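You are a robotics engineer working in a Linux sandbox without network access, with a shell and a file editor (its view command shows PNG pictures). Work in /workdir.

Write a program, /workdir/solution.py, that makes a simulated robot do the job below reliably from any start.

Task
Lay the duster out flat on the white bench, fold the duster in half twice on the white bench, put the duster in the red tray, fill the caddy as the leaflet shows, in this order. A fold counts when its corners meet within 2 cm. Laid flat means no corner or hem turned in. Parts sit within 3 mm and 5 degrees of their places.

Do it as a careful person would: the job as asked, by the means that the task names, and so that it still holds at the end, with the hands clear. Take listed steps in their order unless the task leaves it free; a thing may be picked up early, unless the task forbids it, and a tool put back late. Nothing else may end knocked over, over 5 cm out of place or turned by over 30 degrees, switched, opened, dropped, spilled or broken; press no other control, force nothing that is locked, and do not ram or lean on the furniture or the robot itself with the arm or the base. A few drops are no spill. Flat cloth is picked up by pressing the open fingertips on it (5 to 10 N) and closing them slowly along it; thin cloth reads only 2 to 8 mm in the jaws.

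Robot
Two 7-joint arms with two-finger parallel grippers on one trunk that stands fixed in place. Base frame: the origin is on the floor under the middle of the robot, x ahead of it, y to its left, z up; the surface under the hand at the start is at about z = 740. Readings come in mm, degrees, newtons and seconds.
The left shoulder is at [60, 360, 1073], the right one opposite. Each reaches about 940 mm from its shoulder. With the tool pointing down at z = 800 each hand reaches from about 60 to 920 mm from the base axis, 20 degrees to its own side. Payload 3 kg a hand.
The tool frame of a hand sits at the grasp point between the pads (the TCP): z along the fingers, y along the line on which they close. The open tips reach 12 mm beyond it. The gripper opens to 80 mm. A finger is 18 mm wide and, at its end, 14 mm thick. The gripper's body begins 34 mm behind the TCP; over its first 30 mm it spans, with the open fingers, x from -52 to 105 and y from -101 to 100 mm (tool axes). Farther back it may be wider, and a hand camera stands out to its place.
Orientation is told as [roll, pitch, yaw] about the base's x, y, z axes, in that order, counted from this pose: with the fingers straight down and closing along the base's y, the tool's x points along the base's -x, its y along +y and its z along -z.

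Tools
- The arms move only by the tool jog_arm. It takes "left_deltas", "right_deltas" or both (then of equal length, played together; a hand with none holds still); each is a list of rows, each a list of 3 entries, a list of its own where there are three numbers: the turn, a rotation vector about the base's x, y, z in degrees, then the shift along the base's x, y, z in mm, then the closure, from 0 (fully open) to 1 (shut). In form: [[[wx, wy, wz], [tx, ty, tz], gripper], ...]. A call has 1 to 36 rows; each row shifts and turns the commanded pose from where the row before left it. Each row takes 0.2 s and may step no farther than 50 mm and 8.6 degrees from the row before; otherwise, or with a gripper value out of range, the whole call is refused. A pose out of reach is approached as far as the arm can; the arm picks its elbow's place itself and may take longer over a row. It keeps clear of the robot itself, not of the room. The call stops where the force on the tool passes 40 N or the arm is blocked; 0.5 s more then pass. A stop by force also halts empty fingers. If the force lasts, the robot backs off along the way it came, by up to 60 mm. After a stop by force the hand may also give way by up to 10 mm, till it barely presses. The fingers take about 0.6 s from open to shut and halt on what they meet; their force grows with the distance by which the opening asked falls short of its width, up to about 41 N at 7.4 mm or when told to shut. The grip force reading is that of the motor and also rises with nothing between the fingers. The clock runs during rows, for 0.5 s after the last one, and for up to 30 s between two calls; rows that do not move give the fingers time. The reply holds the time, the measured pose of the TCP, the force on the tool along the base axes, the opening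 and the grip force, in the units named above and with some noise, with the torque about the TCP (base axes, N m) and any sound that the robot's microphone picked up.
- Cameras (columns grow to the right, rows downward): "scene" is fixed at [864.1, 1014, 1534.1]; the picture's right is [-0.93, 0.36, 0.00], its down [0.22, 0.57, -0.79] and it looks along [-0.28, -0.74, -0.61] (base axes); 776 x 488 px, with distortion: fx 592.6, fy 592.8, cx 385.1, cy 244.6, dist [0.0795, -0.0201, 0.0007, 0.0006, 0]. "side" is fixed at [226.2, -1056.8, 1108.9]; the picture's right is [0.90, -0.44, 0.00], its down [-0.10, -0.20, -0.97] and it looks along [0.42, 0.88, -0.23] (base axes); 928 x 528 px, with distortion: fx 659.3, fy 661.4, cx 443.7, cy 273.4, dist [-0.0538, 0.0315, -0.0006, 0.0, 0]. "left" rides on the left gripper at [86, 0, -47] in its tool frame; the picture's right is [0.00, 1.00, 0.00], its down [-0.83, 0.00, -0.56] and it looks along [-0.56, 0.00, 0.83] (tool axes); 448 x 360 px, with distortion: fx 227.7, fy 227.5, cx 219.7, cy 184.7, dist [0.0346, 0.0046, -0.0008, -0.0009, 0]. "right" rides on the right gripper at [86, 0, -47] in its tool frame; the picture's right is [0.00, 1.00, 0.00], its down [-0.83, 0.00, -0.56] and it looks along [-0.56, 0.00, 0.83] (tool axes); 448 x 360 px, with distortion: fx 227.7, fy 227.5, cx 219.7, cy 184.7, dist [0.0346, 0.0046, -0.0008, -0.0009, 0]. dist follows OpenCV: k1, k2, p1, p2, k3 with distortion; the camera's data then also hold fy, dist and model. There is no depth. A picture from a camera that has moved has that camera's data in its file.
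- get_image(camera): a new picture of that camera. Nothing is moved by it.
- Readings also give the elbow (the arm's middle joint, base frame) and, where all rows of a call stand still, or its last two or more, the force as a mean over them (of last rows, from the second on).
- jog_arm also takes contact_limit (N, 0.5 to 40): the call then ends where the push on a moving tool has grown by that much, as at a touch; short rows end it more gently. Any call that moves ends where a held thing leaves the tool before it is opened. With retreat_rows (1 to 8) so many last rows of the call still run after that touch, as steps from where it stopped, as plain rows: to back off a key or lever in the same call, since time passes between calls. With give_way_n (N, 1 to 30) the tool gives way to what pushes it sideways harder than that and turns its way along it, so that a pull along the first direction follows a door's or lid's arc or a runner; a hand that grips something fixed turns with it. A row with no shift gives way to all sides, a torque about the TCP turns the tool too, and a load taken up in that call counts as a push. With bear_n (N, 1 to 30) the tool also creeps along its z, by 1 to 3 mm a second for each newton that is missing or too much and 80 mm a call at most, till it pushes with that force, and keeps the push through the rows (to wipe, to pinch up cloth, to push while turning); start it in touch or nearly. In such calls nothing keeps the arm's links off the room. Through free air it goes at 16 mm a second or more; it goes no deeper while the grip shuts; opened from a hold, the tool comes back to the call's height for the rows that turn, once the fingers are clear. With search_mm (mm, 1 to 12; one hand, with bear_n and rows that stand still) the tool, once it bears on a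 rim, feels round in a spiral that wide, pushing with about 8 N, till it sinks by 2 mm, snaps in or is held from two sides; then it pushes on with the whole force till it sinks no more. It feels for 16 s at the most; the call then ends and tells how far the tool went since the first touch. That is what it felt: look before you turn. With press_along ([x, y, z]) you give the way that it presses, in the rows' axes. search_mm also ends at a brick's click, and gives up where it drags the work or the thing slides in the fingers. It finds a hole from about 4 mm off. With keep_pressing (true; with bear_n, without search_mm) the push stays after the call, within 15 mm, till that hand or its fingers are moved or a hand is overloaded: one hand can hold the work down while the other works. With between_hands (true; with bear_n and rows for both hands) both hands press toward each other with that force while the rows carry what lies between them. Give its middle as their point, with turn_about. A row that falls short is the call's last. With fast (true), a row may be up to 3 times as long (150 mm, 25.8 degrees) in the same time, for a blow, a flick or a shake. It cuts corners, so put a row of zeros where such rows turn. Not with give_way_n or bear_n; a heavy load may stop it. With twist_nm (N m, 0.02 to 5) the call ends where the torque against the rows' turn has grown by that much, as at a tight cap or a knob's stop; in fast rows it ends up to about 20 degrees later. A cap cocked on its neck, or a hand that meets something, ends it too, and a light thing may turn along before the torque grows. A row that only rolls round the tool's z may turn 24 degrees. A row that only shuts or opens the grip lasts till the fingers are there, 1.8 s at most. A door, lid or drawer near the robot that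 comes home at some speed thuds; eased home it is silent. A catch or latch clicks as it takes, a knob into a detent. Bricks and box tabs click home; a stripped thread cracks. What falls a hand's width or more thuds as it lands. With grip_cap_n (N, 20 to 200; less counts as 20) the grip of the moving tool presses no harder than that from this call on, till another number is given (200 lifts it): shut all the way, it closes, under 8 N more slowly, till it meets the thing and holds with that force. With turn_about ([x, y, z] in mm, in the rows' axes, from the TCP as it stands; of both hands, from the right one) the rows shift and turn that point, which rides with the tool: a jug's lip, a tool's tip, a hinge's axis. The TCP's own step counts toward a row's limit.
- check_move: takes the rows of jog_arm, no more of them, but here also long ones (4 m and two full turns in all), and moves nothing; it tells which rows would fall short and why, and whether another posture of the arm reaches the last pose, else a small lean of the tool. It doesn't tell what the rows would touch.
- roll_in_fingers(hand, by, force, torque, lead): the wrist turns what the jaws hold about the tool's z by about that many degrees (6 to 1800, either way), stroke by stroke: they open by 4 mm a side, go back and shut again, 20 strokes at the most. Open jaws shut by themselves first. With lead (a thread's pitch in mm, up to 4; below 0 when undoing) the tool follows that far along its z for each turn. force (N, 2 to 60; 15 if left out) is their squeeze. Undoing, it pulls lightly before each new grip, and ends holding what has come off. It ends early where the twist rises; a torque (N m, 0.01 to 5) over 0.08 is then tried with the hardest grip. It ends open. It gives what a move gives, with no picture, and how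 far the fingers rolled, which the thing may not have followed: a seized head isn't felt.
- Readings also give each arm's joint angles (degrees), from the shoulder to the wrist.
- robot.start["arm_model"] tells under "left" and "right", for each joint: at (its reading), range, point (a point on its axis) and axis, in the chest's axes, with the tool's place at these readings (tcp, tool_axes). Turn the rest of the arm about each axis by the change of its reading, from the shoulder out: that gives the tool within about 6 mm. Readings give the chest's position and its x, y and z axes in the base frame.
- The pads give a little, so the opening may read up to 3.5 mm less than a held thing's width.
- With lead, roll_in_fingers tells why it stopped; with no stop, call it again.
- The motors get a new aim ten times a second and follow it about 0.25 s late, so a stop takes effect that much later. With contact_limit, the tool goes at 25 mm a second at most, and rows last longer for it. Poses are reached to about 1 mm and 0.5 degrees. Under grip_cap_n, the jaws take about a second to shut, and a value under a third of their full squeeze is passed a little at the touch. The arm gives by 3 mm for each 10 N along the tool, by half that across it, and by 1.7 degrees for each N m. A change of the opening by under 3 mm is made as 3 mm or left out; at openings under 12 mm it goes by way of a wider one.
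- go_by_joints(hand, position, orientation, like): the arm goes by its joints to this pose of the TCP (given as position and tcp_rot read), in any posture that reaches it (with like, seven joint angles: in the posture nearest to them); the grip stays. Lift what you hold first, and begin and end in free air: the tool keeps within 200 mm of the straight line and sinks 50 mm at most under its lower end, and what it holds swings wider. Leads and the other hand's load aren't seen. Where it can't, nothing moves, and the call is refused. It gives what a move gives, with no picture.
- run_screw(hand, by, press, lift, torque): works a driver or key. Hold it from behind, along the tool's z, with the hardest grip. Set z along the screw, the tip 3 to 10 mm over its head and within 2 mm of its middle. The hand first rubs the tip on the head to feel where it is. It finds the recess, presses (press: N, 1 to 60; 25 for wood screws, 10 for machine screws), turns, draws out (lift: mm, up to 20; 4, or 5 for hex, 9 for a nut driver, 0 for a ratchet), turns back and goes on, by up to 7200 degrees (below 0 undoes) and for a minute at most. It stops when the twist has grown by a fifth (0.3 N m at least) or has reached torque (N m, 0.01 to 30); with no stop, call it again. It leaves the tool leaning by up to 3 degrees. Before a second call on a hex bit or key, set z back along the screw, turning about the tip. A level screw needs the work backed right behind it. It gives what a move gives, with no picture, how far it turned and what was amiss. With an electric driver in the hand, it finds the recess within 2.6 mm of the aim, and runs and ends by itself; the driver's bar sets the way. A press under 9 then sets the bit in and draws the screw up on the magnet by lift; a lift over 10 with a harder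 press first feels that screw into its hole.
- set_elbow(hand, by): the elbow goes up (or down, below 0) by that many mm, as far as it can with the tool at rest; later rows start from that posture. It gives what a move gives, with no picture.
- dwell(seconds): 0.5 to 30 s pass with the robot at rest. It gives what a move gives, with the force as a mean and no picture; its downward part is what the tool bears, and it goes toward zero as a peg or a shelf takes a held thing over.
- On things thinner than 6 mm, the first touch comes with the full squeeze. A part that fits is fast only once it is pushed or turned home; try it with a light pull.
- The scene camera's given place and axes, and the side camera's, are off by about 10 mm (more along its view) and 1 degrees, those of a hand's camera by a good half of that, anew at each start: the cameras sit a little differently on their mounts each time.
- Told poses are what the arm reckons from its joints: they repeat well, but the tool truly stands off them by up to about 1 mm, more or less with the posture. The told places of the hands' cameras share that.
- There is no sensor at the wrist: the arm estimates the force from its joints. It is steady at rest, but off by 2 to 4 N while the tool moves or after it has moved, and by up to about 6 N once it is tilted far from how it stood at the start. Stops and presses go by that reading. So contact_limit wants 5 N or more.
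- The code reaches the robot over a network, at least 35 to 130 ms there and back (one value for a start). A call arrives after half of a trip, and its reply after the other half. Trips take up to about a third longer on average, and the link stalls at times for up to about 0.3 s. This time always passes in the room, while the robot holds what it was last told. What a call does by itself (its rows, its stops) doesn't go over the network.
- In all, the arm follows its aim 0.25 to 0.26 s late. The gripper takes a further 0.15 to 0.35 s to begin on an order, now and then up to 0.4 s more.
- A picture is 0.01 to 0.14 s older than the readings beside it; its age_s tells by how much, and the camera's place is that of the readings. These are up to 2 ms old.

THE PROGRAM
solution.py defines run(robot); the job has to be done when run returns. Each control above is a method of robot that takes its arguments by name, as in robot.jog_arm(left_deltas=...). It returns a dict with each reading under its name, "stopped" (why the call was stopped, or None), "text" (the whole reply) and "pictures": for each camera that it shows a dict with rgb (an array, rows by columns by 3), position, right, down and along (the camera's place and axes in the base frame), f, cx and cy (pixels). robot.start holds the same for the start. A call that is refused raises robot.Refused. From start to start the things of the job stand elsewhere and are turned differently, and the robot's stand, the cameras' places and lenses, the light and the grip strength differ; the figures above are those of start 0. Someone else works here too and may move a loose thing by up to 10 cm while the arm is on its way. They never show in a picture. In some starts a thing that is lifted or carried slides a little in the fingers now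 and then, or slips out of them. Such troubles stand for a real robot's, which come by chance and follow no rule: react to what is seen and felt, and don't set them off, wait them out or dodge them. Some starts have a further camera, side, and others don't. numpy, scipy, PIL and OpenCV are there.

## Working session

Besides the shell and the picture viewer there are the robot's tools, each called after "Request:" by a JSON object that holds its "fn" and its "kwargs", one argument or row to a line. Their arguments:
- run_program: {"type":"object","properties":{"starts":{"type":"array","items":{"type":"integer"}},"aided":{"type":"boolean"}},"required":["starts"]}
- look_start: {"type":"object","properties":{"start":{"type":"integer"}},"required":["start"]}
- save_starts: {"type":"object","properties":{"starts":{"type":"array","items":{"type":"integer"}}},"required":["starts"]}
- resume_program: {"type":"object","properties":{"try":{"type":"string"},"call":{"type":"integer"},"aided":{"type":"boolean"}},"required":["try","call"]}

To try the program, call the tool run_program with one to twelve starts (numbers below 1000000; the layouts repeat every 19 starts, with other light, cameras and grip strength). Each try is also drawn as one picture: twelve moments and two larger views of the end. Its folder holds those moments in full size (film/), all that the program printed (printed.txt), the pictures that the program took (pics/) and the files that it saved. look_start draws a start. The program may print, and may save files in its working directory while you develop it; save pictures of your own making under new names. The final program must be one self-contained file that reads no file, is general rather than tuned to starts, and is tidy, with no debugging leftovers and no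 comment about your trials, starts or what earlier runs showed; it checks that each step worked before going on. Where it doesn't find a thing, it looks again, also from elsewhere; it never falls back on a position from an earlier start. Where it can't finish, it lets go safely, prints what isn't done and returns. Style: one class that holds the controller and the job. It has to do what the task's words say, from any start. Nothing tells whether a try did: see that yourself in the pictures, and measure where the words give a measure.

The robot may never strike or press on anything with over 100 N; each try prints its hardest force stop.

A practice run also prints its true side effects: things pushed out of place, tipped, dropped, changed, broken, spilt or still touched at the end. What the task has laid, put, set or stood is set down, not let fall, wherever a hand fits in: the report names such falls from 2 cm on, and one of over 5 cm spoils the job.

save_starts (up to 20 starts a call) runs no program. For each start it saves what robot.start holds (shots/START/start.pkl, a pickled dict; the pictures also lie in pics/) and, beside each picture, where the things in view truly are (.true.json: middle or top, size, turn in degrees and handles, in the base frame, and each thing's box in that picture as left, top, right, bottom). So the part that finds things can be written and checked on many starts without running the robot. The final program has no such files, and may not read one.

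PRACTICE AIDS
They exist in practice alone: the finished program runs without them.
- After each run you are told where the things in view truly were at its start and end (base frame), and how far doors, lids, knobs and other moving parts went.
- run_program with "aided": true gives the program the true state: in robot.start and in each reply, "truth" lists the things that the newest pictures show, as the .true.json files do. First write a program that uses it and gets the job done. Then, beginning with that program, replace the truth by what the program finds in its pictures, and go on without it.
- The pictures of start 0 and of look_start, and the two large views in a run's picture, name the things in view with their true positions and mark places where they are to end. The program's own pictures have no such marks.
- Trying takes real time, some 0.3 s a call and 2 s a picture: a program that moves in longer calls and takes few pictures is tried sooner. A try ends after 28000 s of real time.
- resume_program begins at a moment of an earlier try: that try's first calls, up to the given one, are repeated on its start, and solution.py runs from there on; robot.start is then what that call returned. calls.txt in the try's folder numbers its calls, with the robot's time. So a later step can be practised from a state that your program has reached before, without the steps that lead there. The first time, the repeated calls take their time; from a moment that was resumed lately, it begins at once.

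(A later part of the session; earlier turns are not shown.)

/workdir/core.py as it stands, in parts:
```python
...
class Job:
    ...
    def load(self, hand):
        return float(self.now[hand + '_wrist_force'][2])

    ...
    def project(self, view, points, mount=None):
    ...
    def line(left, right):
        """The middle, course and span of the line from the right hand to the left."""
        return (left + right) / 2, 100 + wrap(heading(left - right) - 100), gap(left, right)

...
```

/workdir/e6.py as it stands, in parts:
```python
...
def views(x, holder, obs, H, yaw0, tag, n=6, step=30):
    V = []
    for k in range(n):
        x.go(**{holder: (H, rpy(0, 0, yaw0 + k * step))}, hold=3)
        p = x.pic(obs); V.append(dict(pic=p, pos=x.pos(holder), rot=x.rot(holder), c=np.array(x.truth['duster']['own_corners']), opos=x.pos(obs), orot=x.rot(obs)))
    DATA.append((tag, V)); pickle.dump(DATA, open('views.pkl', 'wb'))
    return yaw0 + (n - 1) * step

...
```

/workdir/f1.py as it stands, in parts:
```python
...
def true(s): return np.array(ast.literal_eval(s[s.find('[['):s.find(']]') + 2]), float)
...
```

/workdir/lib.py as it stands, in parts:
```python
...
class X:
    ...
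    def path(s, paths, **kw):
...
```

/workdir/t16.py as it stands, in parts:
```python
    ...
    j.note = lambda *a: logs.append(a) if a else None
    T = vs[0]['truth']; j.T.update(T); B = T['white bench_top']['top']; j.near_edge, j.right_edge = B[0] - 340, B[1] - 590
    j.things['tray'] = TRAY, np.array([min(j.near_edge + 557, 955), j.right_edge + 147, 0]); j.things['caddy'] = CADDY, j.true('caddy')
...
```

```bash
cd /workdir && cat lab.py e20.py; cat mk.sh mkl.sh show.sh k.sh
```

```text
class Lab(Dev):
    def cs(j):
        j.robot.get_image(camera='scene'); j.robot.get_image(camera='right') if 'duster' not in j.T else None
        return np.array(j.T['duster']['own_corners'], float)
    def tell(j, what):
        c = j.cs()[j.order]
        e = np.linalg.norm(c[:, None, :2] - c[:, :2], axis=2).max()
        j.note('>>', what, 'L1', c[0].astype(int).tolist(), (c[1:] - c[0]).astype(int).tolist(), '2d %.0f 3d %.0f' % (e, np.linalg.norm(c[:, None] - c, axis=2).max()), 'top', j.T['duster']['top_z'])
        return e
    def shape(j, near, folds):
        o = j.see_duster(near, *VIEWS[folds]); b = j.frame(o)
        if b is not None:
            s, d = j.flaws(o, b, folds); j.note('sheet', b[:, :2].round().astype(int).tolist(), s.round(), d.round(1), j.creases(o, VIEWS[folds][1]))
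        return b
    def gather(j, edge, inward, depth, opening, push, dip, slide=1.0, lift=0.0, level=0.0):
        """inner finger's face `depth` inside the edge point"""
        place = at(edge + inward * (depth - opening / 2), level + (opening / 2 + 14) * math.sin(math.radians(abs(dip))) - 2.5 * (dip > 0))
        turn = tipped(facing(j.out_for('right', place, inward)), -inward, dip)
        j.press({'right': (place, turn, STILL)}, opening, push)
        n = max(3, round(opening / 8.3)); drift = inward * opening / 2 * slide + lift * UP
        j.jog({'right': [[[0, 0, 0], (drift / n * (k <= n)).tolist(), min(1.0, 1 - opening / 80 * (1 - k / n))] for k in range(1, n + 4)]})
        if j.width('right') > 5: j.jaws({'right': 0})
        j.move({'right': (j.place('right') + 20 * UP, None, 1.0)}, rest=1)
        j.note('>> gathered', depth, opening, push, dip, slide, lift, 'w', j.width('right'))
        return j.width('right')
    def reopen(j, inward, opening, push, slide=1.0):
        """down until it presses, then open with the inner finger still"""
        here = j.place('right'); j.move({'right': (at(here, TOUCH + 14),)}, 9, rest=2)
        wanted = np.clip(j.load('right'), -5, 5) + push
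        j.move({'right': (at(here, TOUCH + 5),)}, 4, rest=2)
        for _ in range(4):
            if abs(j.load('right') - wanted) < 2: break
            j.shift({'right': UP * np.clip(0.38 * (j.load('right') - wanted), -3, 2.5)}, rest=2)
        j.note('reopen at', j.place('right').round(1), round(j.load('right') - wanted + push, 1))
        n = max(3, round(opening / 10)); drift = -inward * opening / 2 * slide
        j.jog({'right': [[[0, 0, 0], (drift / n * (1 < k <= n + 1)).tolist(), 1 - opening / 80 * min(1, k / n)] for k in range(1, n + 3)]})
        j.shift({'right': 70 * UP})
    def begin(j):
        j.adopt(); c = j.cs(); k = np.argsort(-c[:, 1]); l, r = k[:2], k[2:]
        j.order = list(l[np.argsort(c[l, 2])]) + list(r[np.argsort(-c[r, 2])]); j.tell('start')
        return np.array(j.T['duster']['centre'], float) * (1, 1, 0)
    def fold2(j, half, tries, tilt, short=22):
        near_right, far_right, far_left, near_left = j.side_first(half, -ACROSS)
        for along, depth, opening, push, dip in tries:
            start, end = near_right + unit(far_right - near_right) * along, near_left + unit(far_left - near_left) * along
            inward = unit(end - start)
            if j.gather(start, inward, depth, opening, push, dip) > 4.2: break
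            j.shift({'right': -12 * UP}); j.let_go({'right': -inward * 25}); j.tell('refused')
        else:
            return None
        here, turn = j.place('right'), facing(j.out_for('right', start, inward))
        way = end - inward * (depth - 25 + short) - at(here, 0)
        j.move({'right': [(at(here + way * share, TOUCH + rise), tipped(turn, way, tilt * max(0.0, 2 * share - 1))) for share, rise in j.arc]}, 22)
        j.let_go({'right': inward * 8}, 36); j.tell('folded tilt %d' % tilt)
        return j.shape(half.mean(0) + inward * 83, 2)
    def haul(j, by, turn=None, high=868, end=774):
        here = j.place('right'); goal = at(here, 0) + by; u = unit(by); n = np.linalg.norm(by)
        route = [(at(goal - u * back, z), turn) for back, z in ((n - 20, high - 18), (170, high), (110, high - 8), (60, (high + 802) / 2), (20, 798), (0, end)) if back < n]
        j.move({'right': route}, 22)
    def nip(j, place, inward, opening, push, dip=0.0, slide=1.0, pics=0, level=0.0, out=None, per=8.3):
        """TCP at place, closing along inward; inner finger stays if slide=1"""
        place = at(place, level + (opening / 2 + 14) * math.sin(math.radians(abs(dip))) - 2.5 * (dip > 0))
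        turn = tipped(facing(j.out_for('right', place, inward) if out is None else out), -inward, dip)
        j.press({'right': (place, turn, STILL)}, opening, push)
        n = max(3, round(opening / per)); drift = inward * opening / 2 * slide
        rows = [[[0, 0, 0], (drift / n * (k <= n)).tolist(), min(1.0, 1 - opening / 80 * (1 - k / n))] for k in range(1, n + 4)]
        if pics:
            j.picture('right')
            for part in np.array_split(np.arange(len(rows)), pics):
                j.jog({'right': [rows[k] for k in part]}); j.note('part', j.width('right'), j.place('right').round(1), j.now['right_wrist_force']); j.picture('right')
        else: j.jog({'right': rows})
        if j.width('right') > 5: j.jaws({'right': 0})
        j.move({'right': (j.place('right') + 20 * UP, None, 1.0)}, rest=1)
        if pics: j.picture('right')
        j.note('>> nipped', opening, push, dip, slide, 'w', j.width('right'))
        return j.width('right')
    def drop(j, inward, opening=50):
        j.shift({'right': -12 * UP}); j.let_go({'right': -inward * opening / 2}, opening)
    def swing(j, goal, tilt, side=STILL, step=22):
        here, turn = j.place('right'), j.turn('right')
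        way = at(goal, 0) - at(here, 0)
        j.move({'right': [(at(here + way * share + side * math.sin(math.pi * share), TOUCH + rise), tipped(turn, way, tilt * max(0.0, 2 * share - 1))) for share, rise in j.arc]}, step)
        j.let_go({'right': unit(way) * 8}, 36); j.tell('folded tilt %d' % tilt)
    def slew(j, middle, along, goal, angle, push=8, opening=80):
        place = at(middle, 0)
        outs = [np.cross(UP, along) * s for s in (1, -1)]
        out = min(outs, key=lambda o: max(j.wound('right', at(place, TOUCH), facing(o)), j.wound('right', at(goal, TOUCH), spin(angle * UP) @ facing(o))))
        j.press({'right': (place, facing(out), STILL)}, opening, push)
        here = j.place('right')
        rows = j.rows({'right': (at(goal, here[2]), spin(angle * UP) @ j.turn('right'))}, 8, 6)[0]
        j.jog(rows); j.note('slewed', j.place('right').round(1), j.now['right_wrist_force']); j.shift({'right': 70 * UP}); j.tell('slewed')
    def both(j, half, leans, margin=13, inset=4, short=25, tilt=15, push=8, opening=50, way=1):
        box = j.side_first(half, way * AHEAD)
        held, goals = (box[[1, 0]], box[[2, 3]]) if way > 0 else (box[[0, 1]], box[[3, 2]])
        inward, along = unit(goals.sum(0) - held.sum(0)), unit(held[0] - held[1])
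        goals = goals - inward * (inset + short) + [-along * margin, along * margin]
        for lean in leans:
            spots = {h: (p - s * along * margin + inward * inset, facing(s * along, lean), inward * 25) for h, p, s in zip(HANDS, held, (1, -1))}
            j.tilt = tilt
            j.note('both', lean, margin, inset, short, tilt)
            if j.fold(spots, dict(zip(HANDS, goals)), tilt): break
        j.tell('folded')
        return j.shape(half.mean(0) + inward * 83, 2)
    def start(j, order=None):
        j.adopt(); c = j.cs(); j.order = order or list(np.argsort(c[:, 2])); j.tell('start')
        return np.array(j.T['duster']['centre'], float) * (1, 1, 0)
    def nip2(j, spots, opening, push, per=8.3):
        j.press(spots, opening, push)
        n = max(3, round(opening / per))
        j.jog({h: [[[0, 0, 0], (d / n * (k <= n)).tolist(), min(1.0, 1 - opening / 80 * (1 - k / n))] for k in range(1, n + 4)] for h, (_, _, d) in spots.items()})
        if max(j.width(h) for h in spots) > 5: j.jaws(dict.fromkeys(spots, 0))
        j.move({h: (j.place(h) + 20 * UP, None, 1.0) for h in spots}, rest=1)
        j.note('>> nipped', opening, push, {h: j.width(h) for h in spots})
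        for h in spots: j.picture(h)
    def middle_fold(j, half, opening, push, margin=14, off=0, route=((0, 190), (30, 165), (100, 80), (150, 30), (175, 14)), tilt=15, way=1):
        box = j.side_first(half, AHEAD)   # far right, far left, near left, near right
        left, right = (box[1] + box[2]) / 2, (box[0] + box[3]) / 2
        across = unit(left - right); along = np.cross(across, UP) * way
        spots = {h: (p - s * across * margin + along * off, facing(s * across), STILL) for h, p, s in zip(HANDS, (left, right), (1, -1))}
        j.nip2(spots, opening, push); j.tell('nipped')
        here = {h: j.place(h) for h in HANDS}
        ways = {h: [(at(here[h] + along * d, TOUCH + z), tipped(spots[h][1], along, tilt * max(0, 1 - z / 100))) for d, z in route] for h in HANDS}
        j.move({h: w[:1] for h, w in ways.items()}, 25, rest=2); j.tell('lifted')
        j.move({h: w[1:] for h, w in ways.items()}, 22); j.tell('laid')
        j.let_go({h: along * 8 for h in HANDS}, 36); j.tell('released')
        return j.shape(half.mean(0) + along * (route[-1][0] - 60), 2)
    def classic(j, half, lean=6, margin=13, inset=11, short=25, tilt=15, push=12, opening=50, pics=True, drift=8, release=36):
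        box = j.side_first(half, AHEAD)
        held, goals = box[[1, 0]], box[[2, 3]]
        inward, along = unit(goals.sum(0) - held.sum(0)), unit(held[0] - held[1])
        goals = goals - inward * (inset + short) + [-along * margin, along * margin]
        spots = {h: (p - s * along * margin + inward * inset, facing(s * along, lean), inward * opening / 2) for h, p, s in zip(HANDS, held, (1, -1))}
        j.nip2(spots, opening, push); j.tell('nipped')
        def arc(hand, start, goal):
            way = goal - at(start, 0)
            return [(at(start + way * share, TOUCH + rise), tipped(spots[hand][1], way, tilt * max(0.0, 2 * share - 1))) for share, rise in j.arc]
        j.move({h: arc(h, j.place(h), g) for h, g in zip(HANDS, goals)}, 22); j.tell('laid')
        for h in HANDS: j.picture(h)
        j.let_go({h: inward * drift for h in HANDS}, release); j.tell('released')
        return j.shape(half.mean(0) + inward * 83, 2)
    def tray_in(j, end, turn=None, route=((150, 830), (60, 822), (15, 795), (0, 772)), way=-ACROSS):
        here = j.place('right'); n = (end - at(here, 0)) @ way
        j.move({'right': [(at(here + way * 15, route[0][1]),)] + [(at(end - way * back, z), turn) for back, z in route if back < n - 15]}, 20)
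    def unpleat(j, opening, push, level=0.0, drift=STILL):
        here = j.place('right'); j.move({'right': (at(here, TOUCH + level + 12),)}, 9, rest=2)
        wanted = np.clip(j.load('right'), -5, 5) + push
        j.move({'right': (at(here, TOUCH + level + 2),)}, 4, rest=2)
        for _ in range(4):
            if abs(j.load('right') - wanted) < 2: break
            j.shift({'right': UP * np.clip(0.38 * (j.load('right') - wanted), -3, 2.5)}, rest=2)
        j.note('reopen at', j.place('right').round(1), round(j.load('right') - wanted + push, 1))
        n = max(3, round(opening / 10))
        j.jog({'right': [[[0, 0, 0], (drift / n * (1 < k <= n + 1)).tolist(), 1 - opening / 80 * min(1, k / n)] for k in range(1, n + 3)]})
        j.shift({'right': 70 * UP})
    def staged(j):
        p = j.shape(j.start([0, 3, 2, 1]), 2); j.things['tray'] = TRAY, j.tray_home.copy()
        return p
    def finish(j, what):
        j.tell(what); j.shape(j.tray_home, 2); j.look(right=(j.tray_home, 130, 260, 40))

LOW = ((190, 820), (90, 815), (20, 795), (0, 774))
HIGH = ((250, 850), (170, 868), (110, 860), (60, 835), (20, 798), (0, 774))
TALL = ((250, 880), (150, 905), (105, 885), (55, 835), (15, 792), (0, 772))
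class Exp(Dev):
    short = (25, 22)
    def corners_now(j):
        return np.array(j.T['duster']['own_corners'], float)
    def error(j, folds):
        c = j.corners_now()[:, :2]; d = np.linalg.norm(c[:, None] - c, axis=2)
        return d.max() if folds == 2 else (d + 999 * np.eye(4)).min(1).max()
    def vary(j):
        r = j.rng
        if j.fumbles: return
        j.deeper, j.dip = int(r.choice([8, 12])), float(r.choice([0, 2]))
        j.tilt = float(r.choice([0, 15, 15]))
        j.spine = int(r.choice([4, 12]))
        j.stow_route = [LOW, HIGH, HIGH, TALL][r.integers(4)]
        j.taut = bool(r.random() < 0.5)
    def after(j, what):
        j.robot.get_image(camera='right'); j.note(what, j.corners_now().astype(int).tolist())
    def smooth(j, *a):
        super().smooth(*a); j.after('AFTER')
    def fold(j, spots, goals, tilt, least=0.8):
        if len(spots) == 1 or not j.taut:
            j.before = j.corners_now()
            return super().fold(spots, goals, tilt, min(least, 3.6))
        def arc(hand, start):
            way = goals[hand] - at(start, 0)
            return [(at(start + way * share, TOUCH + rise), tipped(spots[hand][1], way, tilt * max(0.0, 2 * share - 1))) for share, rise in j.arc]
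        arcs = {h: arc(h, spots[h][0]) for h in spots}
        if not j.unhindered(arcs) or not j.reachable({h: down + arcs[h] for h, down in j.descent(spots).items()}):
            return False
        j.note('FOLDING', len(spots), 'tilt', tilt, {h: g[:2].round().tolist() for h, g in goals.items()})
        j.before = j.corners_now()
        if j.pinch(spots, least=least):
            starts = {h: j.place(h) for h in spots}
            j.move({h: arc(h, starts[h])[:1] for h in spots}, 22, rest=2)
            span, out = gap(j.place('left'), j.place('right')), unit(at(j.place('left') - j.place('right'), 0))
            f0 = [j.now[h + '_wrist_force'] for h in HANDS]
            j.shift({'left': out * 14, 'right': -out * 14}, step=2, contact_limit=5)
            more = gap(j.place('left'), j.place('right')) - span
            j.note('TAUT', round(more, 1), f0, [j.now[h + '_wrist_force'] for h in HANDS])
            for h, s in zip(HANDS, (1, -1)):
                goals[h] = goals[h] + out * s * max(0, more - 3) / 2; starts[h] = starts[h] + out * s * max(0, more - 3) / 2
            if j.move({h: arc(h, starts[h])[1:] for h in spots}, 22) and all(j.holds(h) for h in spots):
                j.let_go({h: unit(drift) * 8 for h, (_, _, drift) in spots.items()}, 36)
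            else:
                j.set_down()
        return True
    def nudge(j, corner, middle, by):
        place = at(corner, 0) + unit(at(middle - corner, 0)) * 38
        push = float(j.rng.choice([3, 6]))
        spots = {'right': (place, facing(j.out_for('right', place, ACROSS)), STILL)}
        if j.workable('right', *spots['right'][:2], 0) and j.reachable(j.descent(spots, 0)):
            j.note('nudge', corner.round(), by[:2].round(), push)
            if j.press(spots, 0, push): j.shift({'right': at(by, 0)}, step=4, rest=1)
            j.shift({'right': 60 * UP}); j.after('NUDGED')
    def tidy(j, near, folds, level=0.0):
        outline, box = super().tidy(near, folds, level)
        if not folds: return outline, box
        e = j.error(folds); j.note('VERDICT', folds, level, box is not None, 'true %.0f' % e, 'fumbles', j.fumbles)
        if 11 < e < 45 and not j.fumbles and j.frame(outline) is not None:
            c, b = j.corners_now(), getattr(j, 'before', None); done = False
            if folds == 1:
                moved = np.argsort(np.linalg.norm(c - b, axis=1))
                for k in moved[2:]:
                    o = min(moved[:2], key=lambda m: gap(c[m], c[k]))
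                    if gap(c[o], c[k]) > 11: j.nudge(c[k], outline.mean(0), c[o] - c[k]); done = True
            elif not level:
                moved = np.argsort(np.linalg.norm(c - b, axis=1)); by = c[moved[:2]].mean(0) - c[moved[2:]].mean(0)
                if gap(by, STILL) > 9: j.nudge(c[moved[2:]].mean(0), outline.mean(0), by); done = True
            if done:
                distance, height = VIEWS[folds]
                outline = j.see_duster(outline.mean(0), distance, height + level); box = j.frame(outline)
                if box is not None:
                    sides, dents = j.flaws(outline, box, folds)
                    j.note('sheet', box[:, :2].round().astype(int).tolist(), 'folds', folds, 'round', 9, sides.round(), dents.round(1), 'creases', j.creases(outline, height + level))
                e = j.error(folds); j.note('VERDICT', folds, level, 'nudged', 'true %.0f' % e)
        return outline, j.frame(outline) if e < (27, 34)[folds - 1] else None
    def stow(j, packet):
        j.note('STOWED', super().stow(packet))
        return False
def run(robot):
    j = Exp(robot)
    guarded(j, 3500, lambda: j.put_duster_away(j.survey().mean(0)))
#!/bin/sh
cat src/[a-h]_*.py > core.py; cat core.py mounts_dev.py dev.py "$1" > solution.py; python3 -m py_compile solution.py
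#!/bin/sh
cat lab.py "$1" > /tmp/lab_e.py; ./mk.sh /tmp/lab_e.py
#!/bin/sh
date; for d in $(ls runs | tail -$1); do echo $d; grep -E '>>|SHORT|STOP|CRASH|Error|NOREACH|reopen|sheet' runs/$d/log.txt | grep -v '>> start' | cut -c1-170; done
#!/bin/sh
sed "s/@K@/$2/" $1 > e22.py; ./mkl.sh e22.py
```

```bash
cd /workdir && cat st.tpl; cat e22.py; ./show.sh 4; grep -h SURVEY runs/025_*/log.txt | cut -c1-60
```

```text
def go(j):
    p = j.staged(); box = j.side_first(p, -ACROSS); T = j.tray_home   # spine first: near right, far right, far left, near left
    edge = box[1:3].mean(0); u = unit(p.mean(0) - edge)
    j.nip(at(edge + u * 10, 0), u, 50, 20, 0.0, 1.0, pics=2, level=2.0); j.tell('crease nipped')
    here = j.place('right')
    j.move({'right': [(at(here, 800),), (at(here + (20, 25, 0), 815),), (at(here + (45, 30, 0), 770),)]}, 15); j.tell('hauled')
    j.let_go({'right': -u * 8}, 36); j.tell('released'); p = j.shape(p.mean(0) + 30 * ACROSS, 2)
    box = j.side_first(p, -ACROSS); edge = box[:2].mean(0); u = unit(p.mean(0) - edge)
    j.nip(at(edge + u * 8, 0), u, 46, 20, 0.0, 1.0, pics=2, level=2.0); j.tell('spine nipped')
    j.tray_in(T - ACROSS * 50); j.tell('hauled'); j.let_go({'right': -u * 8}, 36); j.finish('released')
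def run(robot):
    j = Lab(robot)
    guarded(j, 900, lambda: go(j))

def go(j):
    p = j.staged(); box = j.side_first(p, -ACROSS); T = j.tray_home   # spine first: near right, far right, far left, near left
    edge = box[1:3].mean(0); u = unit(p.mean(0) - edge)
    j.nip(at(edge + u * 10, 0), u, 50, 20, 0.0, 1.0, pics=2, level=2.0); j.tell('crease nipped')
    here = j.place('right')
    j.move({'right': [(at(here, 800),), (at(here + (20, 25, 0), 815),), (at(here + (45, 30, 0), 770),)]}, 15); j.tell('hauled')
    j.let_go({'right': -u * 8}, 36); j.tell('released'); p = j.shape(p.mean(0) + 30 * ACROSS, 2)
    box = j.side_first(p, -ACROSS); edge = box[:2].mean(0); u = unit(p.mean(0) - edge)
    j.nip(at(edge + u * 8, 0), u, 46, 20, 0.0, 1.0, pics=2, level=2.0); j.tell('spine nipped')
    j.tray_in(T - ACROSS * 50); j.tell('hauled'); j.let_go({'right': -u * 8}, 36); j.finish('released')
def run(robot):
    j = Lab(robot)
    guarded(j, 900, lambda: go(j))
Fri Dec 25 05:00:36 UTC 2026
038_start71
[  6 367.2|  23] sheet [[463, 31], [467, -142], [633, -135], [632, 31]] [9. 1. 1. 4.] [ 5.3  2.   3.3 12.5] 353
[ 11 375.8|  54] STOP stopped in row 2 (right hand): the held thing left the tool; the commanded pose is now the [551. -87. 757.] [0.0, 0.0, 3.0]
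[ 13 382.4|  90] >> nipped 64 18 0 0.0 w 3.4
[ 14 382.4|  96] >> nipped L1 [469, 22, 741] [[-2, -6, 3], [12, 2, 9], [18, -31, 17]] 2d 36 3d 40 top 797.0
[ 17 386.5| 130] >> hauled L1 [437, -184, 745] [[1, -4, 6], [33, -16, 9], [44, -47, 16]] 2d 64 3d 66 top 798.0
[ 20 390.7| 153] reopen at [ 549.5 -307.3  761.9] 7.6
[ 23 405.4| 237] >> released L1 [437, -184, 745] [[1, -4, 5], [32, -13, 8], [39, -41, 15]] 2d 57 3d 59 top 787.0
[ 26 408.1| 244] sheet [[439, -185], [471, -353], [632, -314], [609, -154]] [ 6.  1. -4.  7.] [ 3.4  7.5 13.3 11.1] 2031
039_start71
[  6 367.2|  22] sheet [[463, 31], [467, -142], [633, -135], [632, 31]] [9. 1. 1. 4.] [ 5.4  2.1  3.2 12.5] 238
[ 18 381.7| 101] >> nipped 64 14 2.0 1.0 w 3.4
[ 19 381.7| 107] >> nipped L1 [473, 22, 741] [[22, -32, 22], [31, -23, 45], [27, -29, 46]] 2d 40 3d 61 top 787.0
[ 21 385.0| 131] >> hauled L1 [384, 25, 741] [[16, -15, 26], [25, -5, 49], [20, -11, 50]] 2d 25 3d 55 top 791.0
[ 24 387.9| 152] >> released L1 [382, 26, 741] [[-3, 1, 1], [-22, 18, 2], [-20, -1, 11]] 2d 28 3d 28 top 760.0
[ 27 391.6| 160] sheet [[355, 41], [414, -128], [576, -74], [523, 89]] [14.  6.  7. 10.] [11.4  2.   4.1 16.8] 162
040_start71
[  6 367.2|  23] sheet [[464, 32], [467, -142], [633, -135], [633, 31]] [9. 2. 1. 4.] [ 4.7  2.1  3.3 12.3] 320
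[ 12 377.6|  74] >> slewed L1 [576, -123, 741] [[7, -3, 1], [-8, 0, 8], [17, 2, 16]] 2d 25 3d 26 top 768.0
[ 14 381.8|  79] SHORT {'left': ([419.0, 230.0, 1080.0], [420.0, 230.0, 1080.0]), 'right': ([712.0, -46.0, 965.0], [719.0, -45.0, 972.0])} ['row 12 (row 12: the arm is st
[ 15 381.8|  82] sheet [[568, -129], [742, -131], [742, 34], [576, 39]] [ 8. -0.  1.  3.] [ 6.3  2.6  4.  11.7] 32
[ 23 397.0| 143] SHORT {'left': ([612.0, 24.0, 768.0], [613.0, 22.0, 778.0]), 'right': ([606.0, -118.0, 769.0], [606.0, -118.0, 777.0])} []
[ 23 397.0| 143] >> nipped 50 14 {'left': 3.4, 'right': 3.1}
[ 26 397.0| 158] >> nipped L1 [584, -112, 741] [[5, -4, 4], [21, -14, 30], [22, -18, 30]] 2d 28 3d 41 top 786.0
[ 28 400.8| 183] >> hauled L1 [410, -105, 741] [[2, -4, 0], [5, -13, 30], [6, -17, 29]] 2d 18 3d 34 top 785.0
[ 31 403.8| 204] >> released L1 [409, -106, 741] [[2, -4, 1], [-22, -10, 0], [-9, -16, 11]] 2d 25 3d 25 top 762.0
[ 34 408.3| 213] sheet [[556, 56], [385, 46], [391, -124], [564, -112]] [6. 6. 8. 3.] [2.1 7.4 9.1 1.6] 0
041_start71
[  6 367.2|  24] sheet [[464, 31], [467, -142], [633, -135], [632, 31]] [9. 1. 1. 4.] [ 5.3  2.1  3.3 12.5] 260
[ 17 382.2|  89] SHORT {'right': ([598.0, -53.0, 767.0], [601.0, -51.0, 776.0])} []
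[ 18 382.2|  94] >> nipped 50 20 0.0 1.0 w 2.9
[ 19 382.2| 100] >> crease nipped L1 [472, 25, 741] [[-2, -6, 1], [-1, 9, 8], [2, -15, 16]] 2d 24 3d 25 top 801.0
[ 21 385.1| 122] >> hauled L1 [475, 17, 741] [[0, -6, 2], [17, 25, 2], [34, 0, 15]] 2d 35 3d 37 top 783.0
[ 24 388.0| 140] >> released L1 [475, 17, 741] [[0, -6, 2], [17, 25, 1], [32, 2, 15]] 2d 35 3d 35 top 774.0
[ 27 392.7| 149] sheet [[477, 32], [514, -138], [672, -97], [647, 67]] [ 9. -2.  1.  9.] [17.5  5.4  7.1  9.5] 561
[ 34 403.1| 186] STOP stopped in row 5 (right hand): the held thing left the tool; the commanded pose is now the [593. -93. 756.] [-0.1, -0.8, 1.0]
[ 39 405.8| 211] >> nipped 46 20 0.0 1.0 w 3.4
[ 40 405.8| 218] >> spine nipped L1 [475, 13, 741] [[1, -5, 3], [17, 28, 2], [32, 5, 15]] 2d 37 3d 37 top 785.0
[ 42 410.2| 245] >> hauled L1 [454, -188, 745] [[-1, -6, 2], [14, 5, 8], [22, -20, 16]] 2d 30 3d 34 top 781.0
[ 45 413.2| 259] >> released L1 [454, -189, 745] [[-1, -5, 2], [14, 6, 9], [22, -20, 16]] 2d 30 3d 34 top 773.0
[ 48 416.2| 265] sheet [[453, -184], [474, -353], [636, -340], [628, -176]] [ 6. -3. -2. 10.] [8.  2.9 4.1 5.2] 654
[ 21  22.9|  77] SURVEY edges 2 0 {'tray': [2.0, 0.6], 'cadd
[ 21  23.6|  77] SURVEY edges 0 -1 {'tray': [-0.3, -0.3], 'c
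[ 21  24.6|  79] SURVEY edges 1 -2 {'tray': [0.9, -0.6], 'ca
[ 21  23.5|  83] SURVEY edges 0 0 {'tray': [0.4, 1.3], 'cadd
[ 21  22.4|  77] SURVEY edges 1 1 {'tray': [1.2, 2.1], 'cadd
[ 21  24.1|  78] SURVEY edges 1 0 {'tray': [1.4, 0.8], 'cadd
[ 21  22.8|  82] SURVEY edges 1 -1 {'tray': [1.4, -0.3], 'ca
[ 21  25.5|  80] SURVEY edges 0 0 {'tray': [0.0, 1.3], 'cadd
[ 21  23.3|  83] SURVEY edges 2 -2 {'tray': [1.6, -0.8], 'ca
[ 21  24.3|  85] SURVEY edges 2 -1 {'tray': [2.0, -0.0], 'ca
[ 21  24.3|  83] SURVEY edges 0 -1 {'tray': [-0.5, 0.3], 'ca
[ 21  24.7|  85] SURVEY edges 0 -1 {'tray': [-0.2, 0.2], 'ca
```

View /workdir/start0/pics/000_side.png

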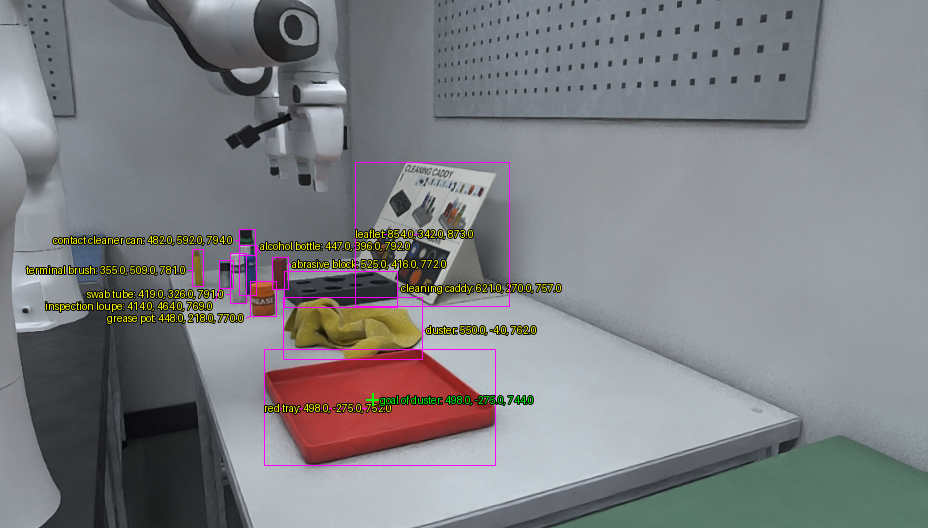

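```bash
cd /workdir && python3 - <<'E'
import json,glob
for s in range(19):
    names={}
    for f in glob.glob(f'shots/{s}/**/*.true.json',recursive=True):
        d=json.load(open(f))
        for t in (d if isinstance(d,list) else d.get('things',d.get('truth',[]))):
            names[t['name']]=t
    print(s,[ (k,v.get('top',v.get('centre')),v.get('size')) for k,v in names.items() if any(w in k for w in ('bench','table','desk','cart','stand','top','shelf','mat'))])
print(sorted(names))
print(names['duster'])
E
ls shots/0/pics; ls shots/*/pics/*side.png
```

```text
0 [('white bench', [648.0, 50.0, 740.0], [1180.0, 680.0])]
1 [('white bench', [698.0, -50.0, 740.0], [1180.0, 680.0])]
2 [('white bench', [648.0, -50.0, 740.0], [1180.0, 680.0])]
3 [('white bench', [698.0, -50.0, 740.0], [1180.0, 680.0])]
4 [('white bench', [648.0, 50.0, 740.0], [1180.0, 680.0])]
5 [('white bench', [748.0, -50.0, 740.0], [1180.0, 680.0])]
6 [('white bench', [698.0, 0.0, 740.0], [1180.0, 680.0])]
7 [('white bench', [648.0, -50.0, 740.0], [1180.0, 680.0])]
8 [('white bench', [748.0, 50.0, 740.0], [1180.0, 680.0])]
9 [('white bench', [598.0, -50.0, 740.0], [1180.0, 680.0])]
10 [('white bench', [748.0, -50.0, 740.0], [1180.0, 680.0])]
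11 [('white bench', [698.0, 0.0, 740.0], [1180.0, 680.0])]
12 [('white bench', [698.0, 50.0, 740.0], [1180.0, 680.0])]
13 [('white bench', [698.0, 0.0, 740.0], [1180.0, 680.0])]
14 [('white bench', [698.0, 50.0, 740.0], [1180.0, 680.0])]
15 [('white bench', [698.0, -50.0, 740.0], [1180.0, 680.0])]
16 [('white bench', [698.0, 0.0, 740.0], [1180.0, 680.0])]
17 [('white bench', [598.0, -50.0, 740.0], [1180.0, 680.0])]
18 [('white bench', [748.0, -50.0, 740.0], [1180.0, 680.0])]
['abrasive block', 'alcohol bottle', 'cleaning caddy', 'contact cleaner can', 'duster', 'grease pot', 'inspection loupe', 'red tray', 'swab tube', 'terminal brush', 'white bench']
{'name': 'duster', 'centre': [638.0, -7.0, 763.0], 'corners': [[589.0, -98.0, 746.0], [754.0, -55.0, 758.0], [767.0, 14.0, 771.0], [571.0, 78.0, 765.0]], 'top_z': 813.0, 'own_corners': [[547.0, 38.0, 754.0], [589.0, -32.0, 741.0], [573.0, -69.0, 741.0], [720.0, 55.0, 741.0]], 'lies_open': 0.25, 'box': [-18, 78, 83, 206]}
000_left.json
000_left.png
000_left.true.json
000_right.json
000_right.png
000_right.true.json
000_scene.json
000_scene.png
000_scene.true.json
000_side.json
000_side.png
000_side.true.json
shots/0/pics/000_side.png
shots/1/pics/000_side.png
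shots/10/pics/000_side.png
shots/11/pics/000_side.png
shots/12/pics/000_side.png
shots/13/pics/000_side.png
shots/14/pics/000_side.png
shots/15/pics/000_side.png
shots/16/pics/000_side.png
shots/17/pics/000_side.png
shots/18/pics/000_side.png
shots/2/pics/000_side.png
shots/3/pics/000_side.png
shots/4/pics/000_side.png
shots/5/pics/000_side.png
shots/6/pics/000_side.png
shots/7/pics/000_side.png
shots/8/pics/000_side.png
shots/9/pics/000_side.png
```

```bash
cd /workdir && python3 - <<'E'
import cv2,numpy as np
ims=[]
for s in range(19):
    im=cv2.imread(f'shots/{s}/pics/000_side.png'); im=cv2.resize(im,None,fx=0.45,fy=0.45,interpolation=cv2.INTER_AREA)
    cv2.putText(im,str(s),(5,20),0,0.7,(0,0,255),2); ims.append(im)
ims.append(np.zeros_like(ims[0]))
cv2.imwrite('v/a.png',np.vstack([np.hstack(ims[i:i+4]) for i in range(0,20,4)]))
E
```

```text
(no output)
```

View /workdir/v/a.png

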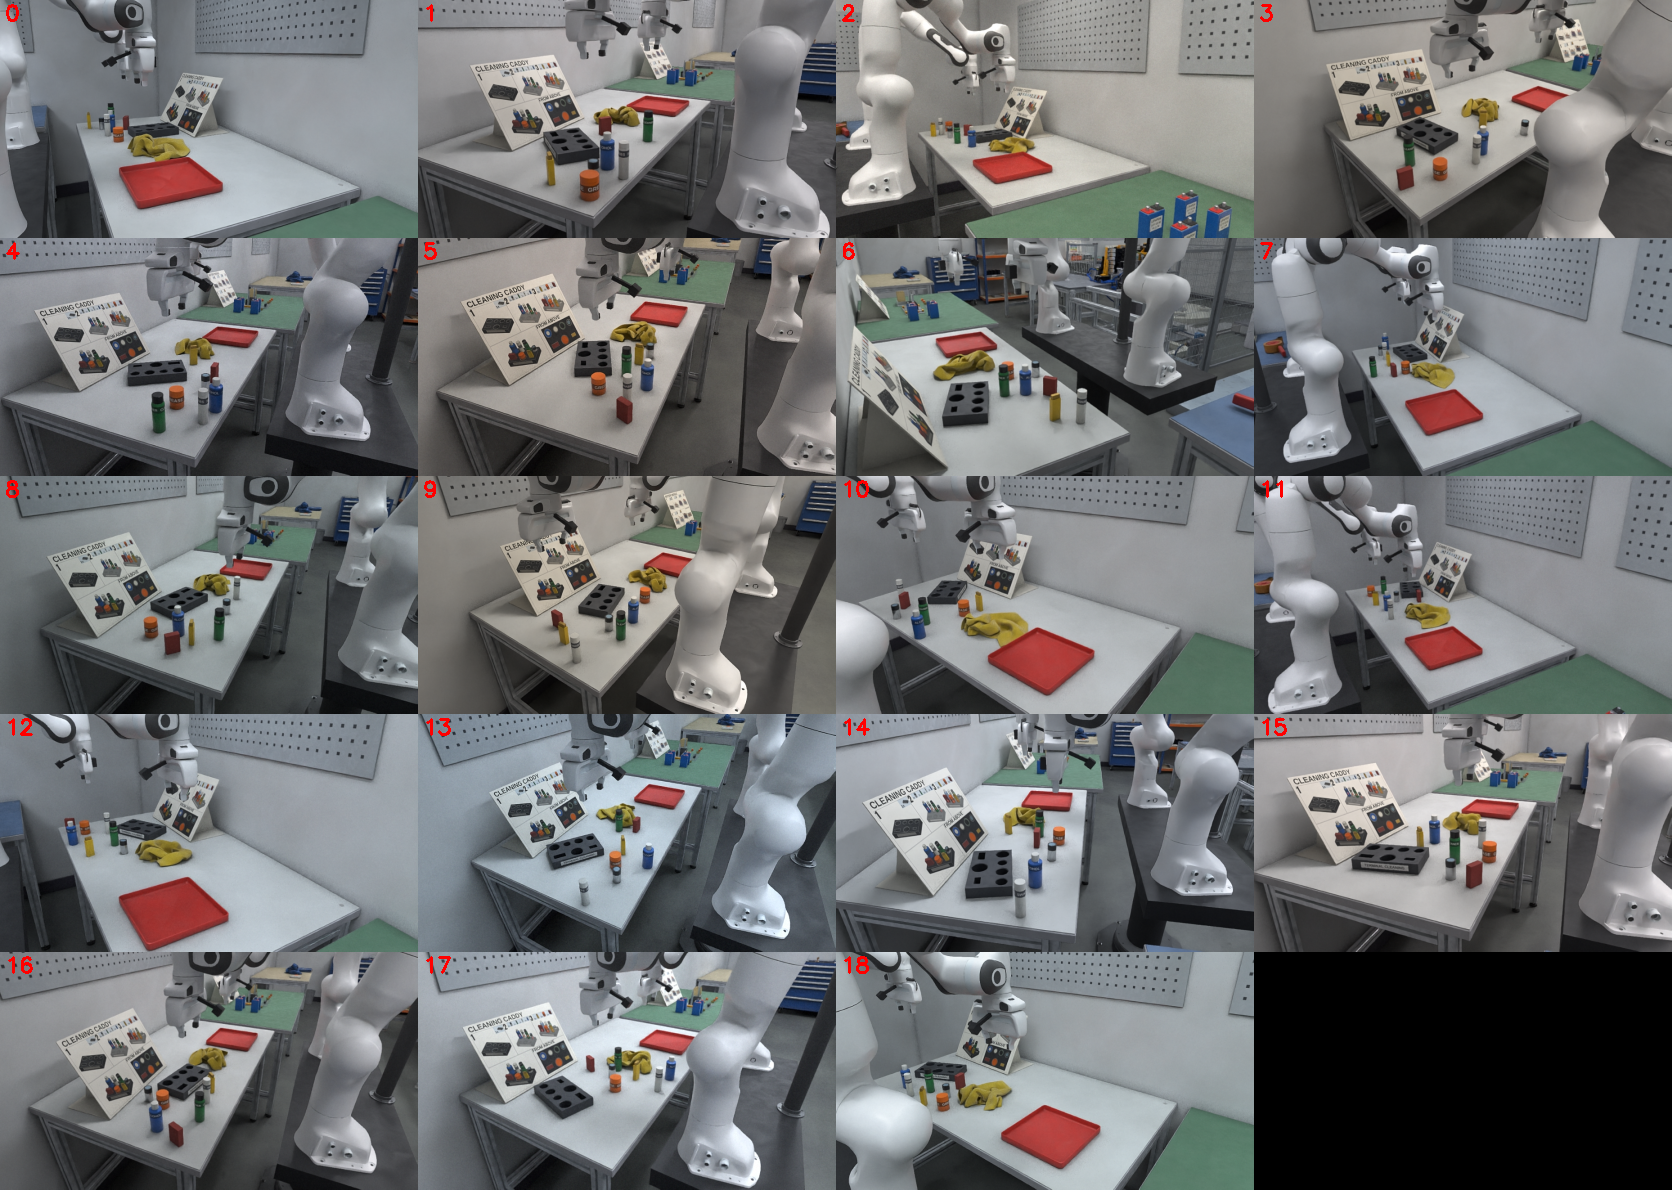

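```bash
cd /workdir && cat views.py; python3 - <<'E'
import pickle,numpy as np,cv2,sys
sys.path.insert(0,'.')
from core import *
def load(p):
    out=[]
    with open(p,'rb') as f:
        while True:
            try: out.append(pickle.load(f))
            except EOFError: return out
V=load('runs/025_start71/views.pkl')
j=Job.__new__(Job); j.mount={'left':V[15]['mount']*0,'right':[v for v in V if v['camera']=='right'][-1]['mount']}
R=[v for v in V if v['camera']=='right'][:6]
B=V[0]['truth']['white bench_top']['top']; print(B)
ims=[]
for v in R:
    # rectify on bench level
    x,y=np.meshgrid(np.arange(1100,200,-2.0),np.arange(-300,-1100,-2.0),indexing='ij')
    px=j.project(v,np.stack([x,y,0*x+740],-1)).astype(np.float32)
    im=cv2.remap(v['rgb'][...,::-1].copy(),px,None,cv2.INTER_LINEAR)
    for yy in range(-300,-1100,-100): cv2.line(im,(int((-300-yy)/2),0),(int((-300-yy)/2),15),(0,0,255),1)
    cv2.putText(im,str(v['place'].round().tolist()),(5,40),0,0.5,(0,0,255),1)
    ims.append(im)
cv2.imwrite('v/a.png',np.vstack([np.hstack(ims[:3]),np.hstack(ims[3:])]))
E
```

```text
import pickle,glob,sys,numpy as np,cv2
def load(d):
    out=[]
    with open(d+'/views.pkl','rb') as f:
        while True:
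            try: out.append(pickle.load(f))
            except EOFError: return out
def grid(ims,cols,scale,out='v/a.png',labels=None):
    T=[]
    for i,im in enumerate(ims):
        im=cv2.resize(np.ascontiguousarray(im),None,fx=scale,fy=scale,interpolation=cv2.INTER_AREA if scale<1 else cv2.INTER_CUBIC)
        if T: im=cv2.resize(im,T[0].shape[1::-1])
        if labels: cv2.putText(im,str(labels[i]),(2,12),0,0.42,(255,0,0),1)
        T.append(im)
    while len(T)%cols: T.append(T[0]*0)
    cv2.imwrite(out,np.vstack([np.hstack(T[i:i+cols]) for i in range(0,len(T),cols)])[:,:,::-1])
if __name__=='__main__':
    ims=[];L=[]
    for d in sys.argv[3:]:
        d,_,sel=d.partition(':'); V=load('runs/'+d)
        if sel and sel[0].isalpha(): V=[v for v in V if v['camera']==sel]
        elif sel:
            a,b=map(int,sel.split('-')); V=[v for v in V if a<=v['n']<=b]
        ims+=[v['rgb'] for v in V]; L+=['%s %d'%(d[9:],v['n']) for v in V]
    grid(ims,int(sys.argv[1]),float(sys.argv[2]),labels=L)
[698.0, 50.0, 740.0]
```

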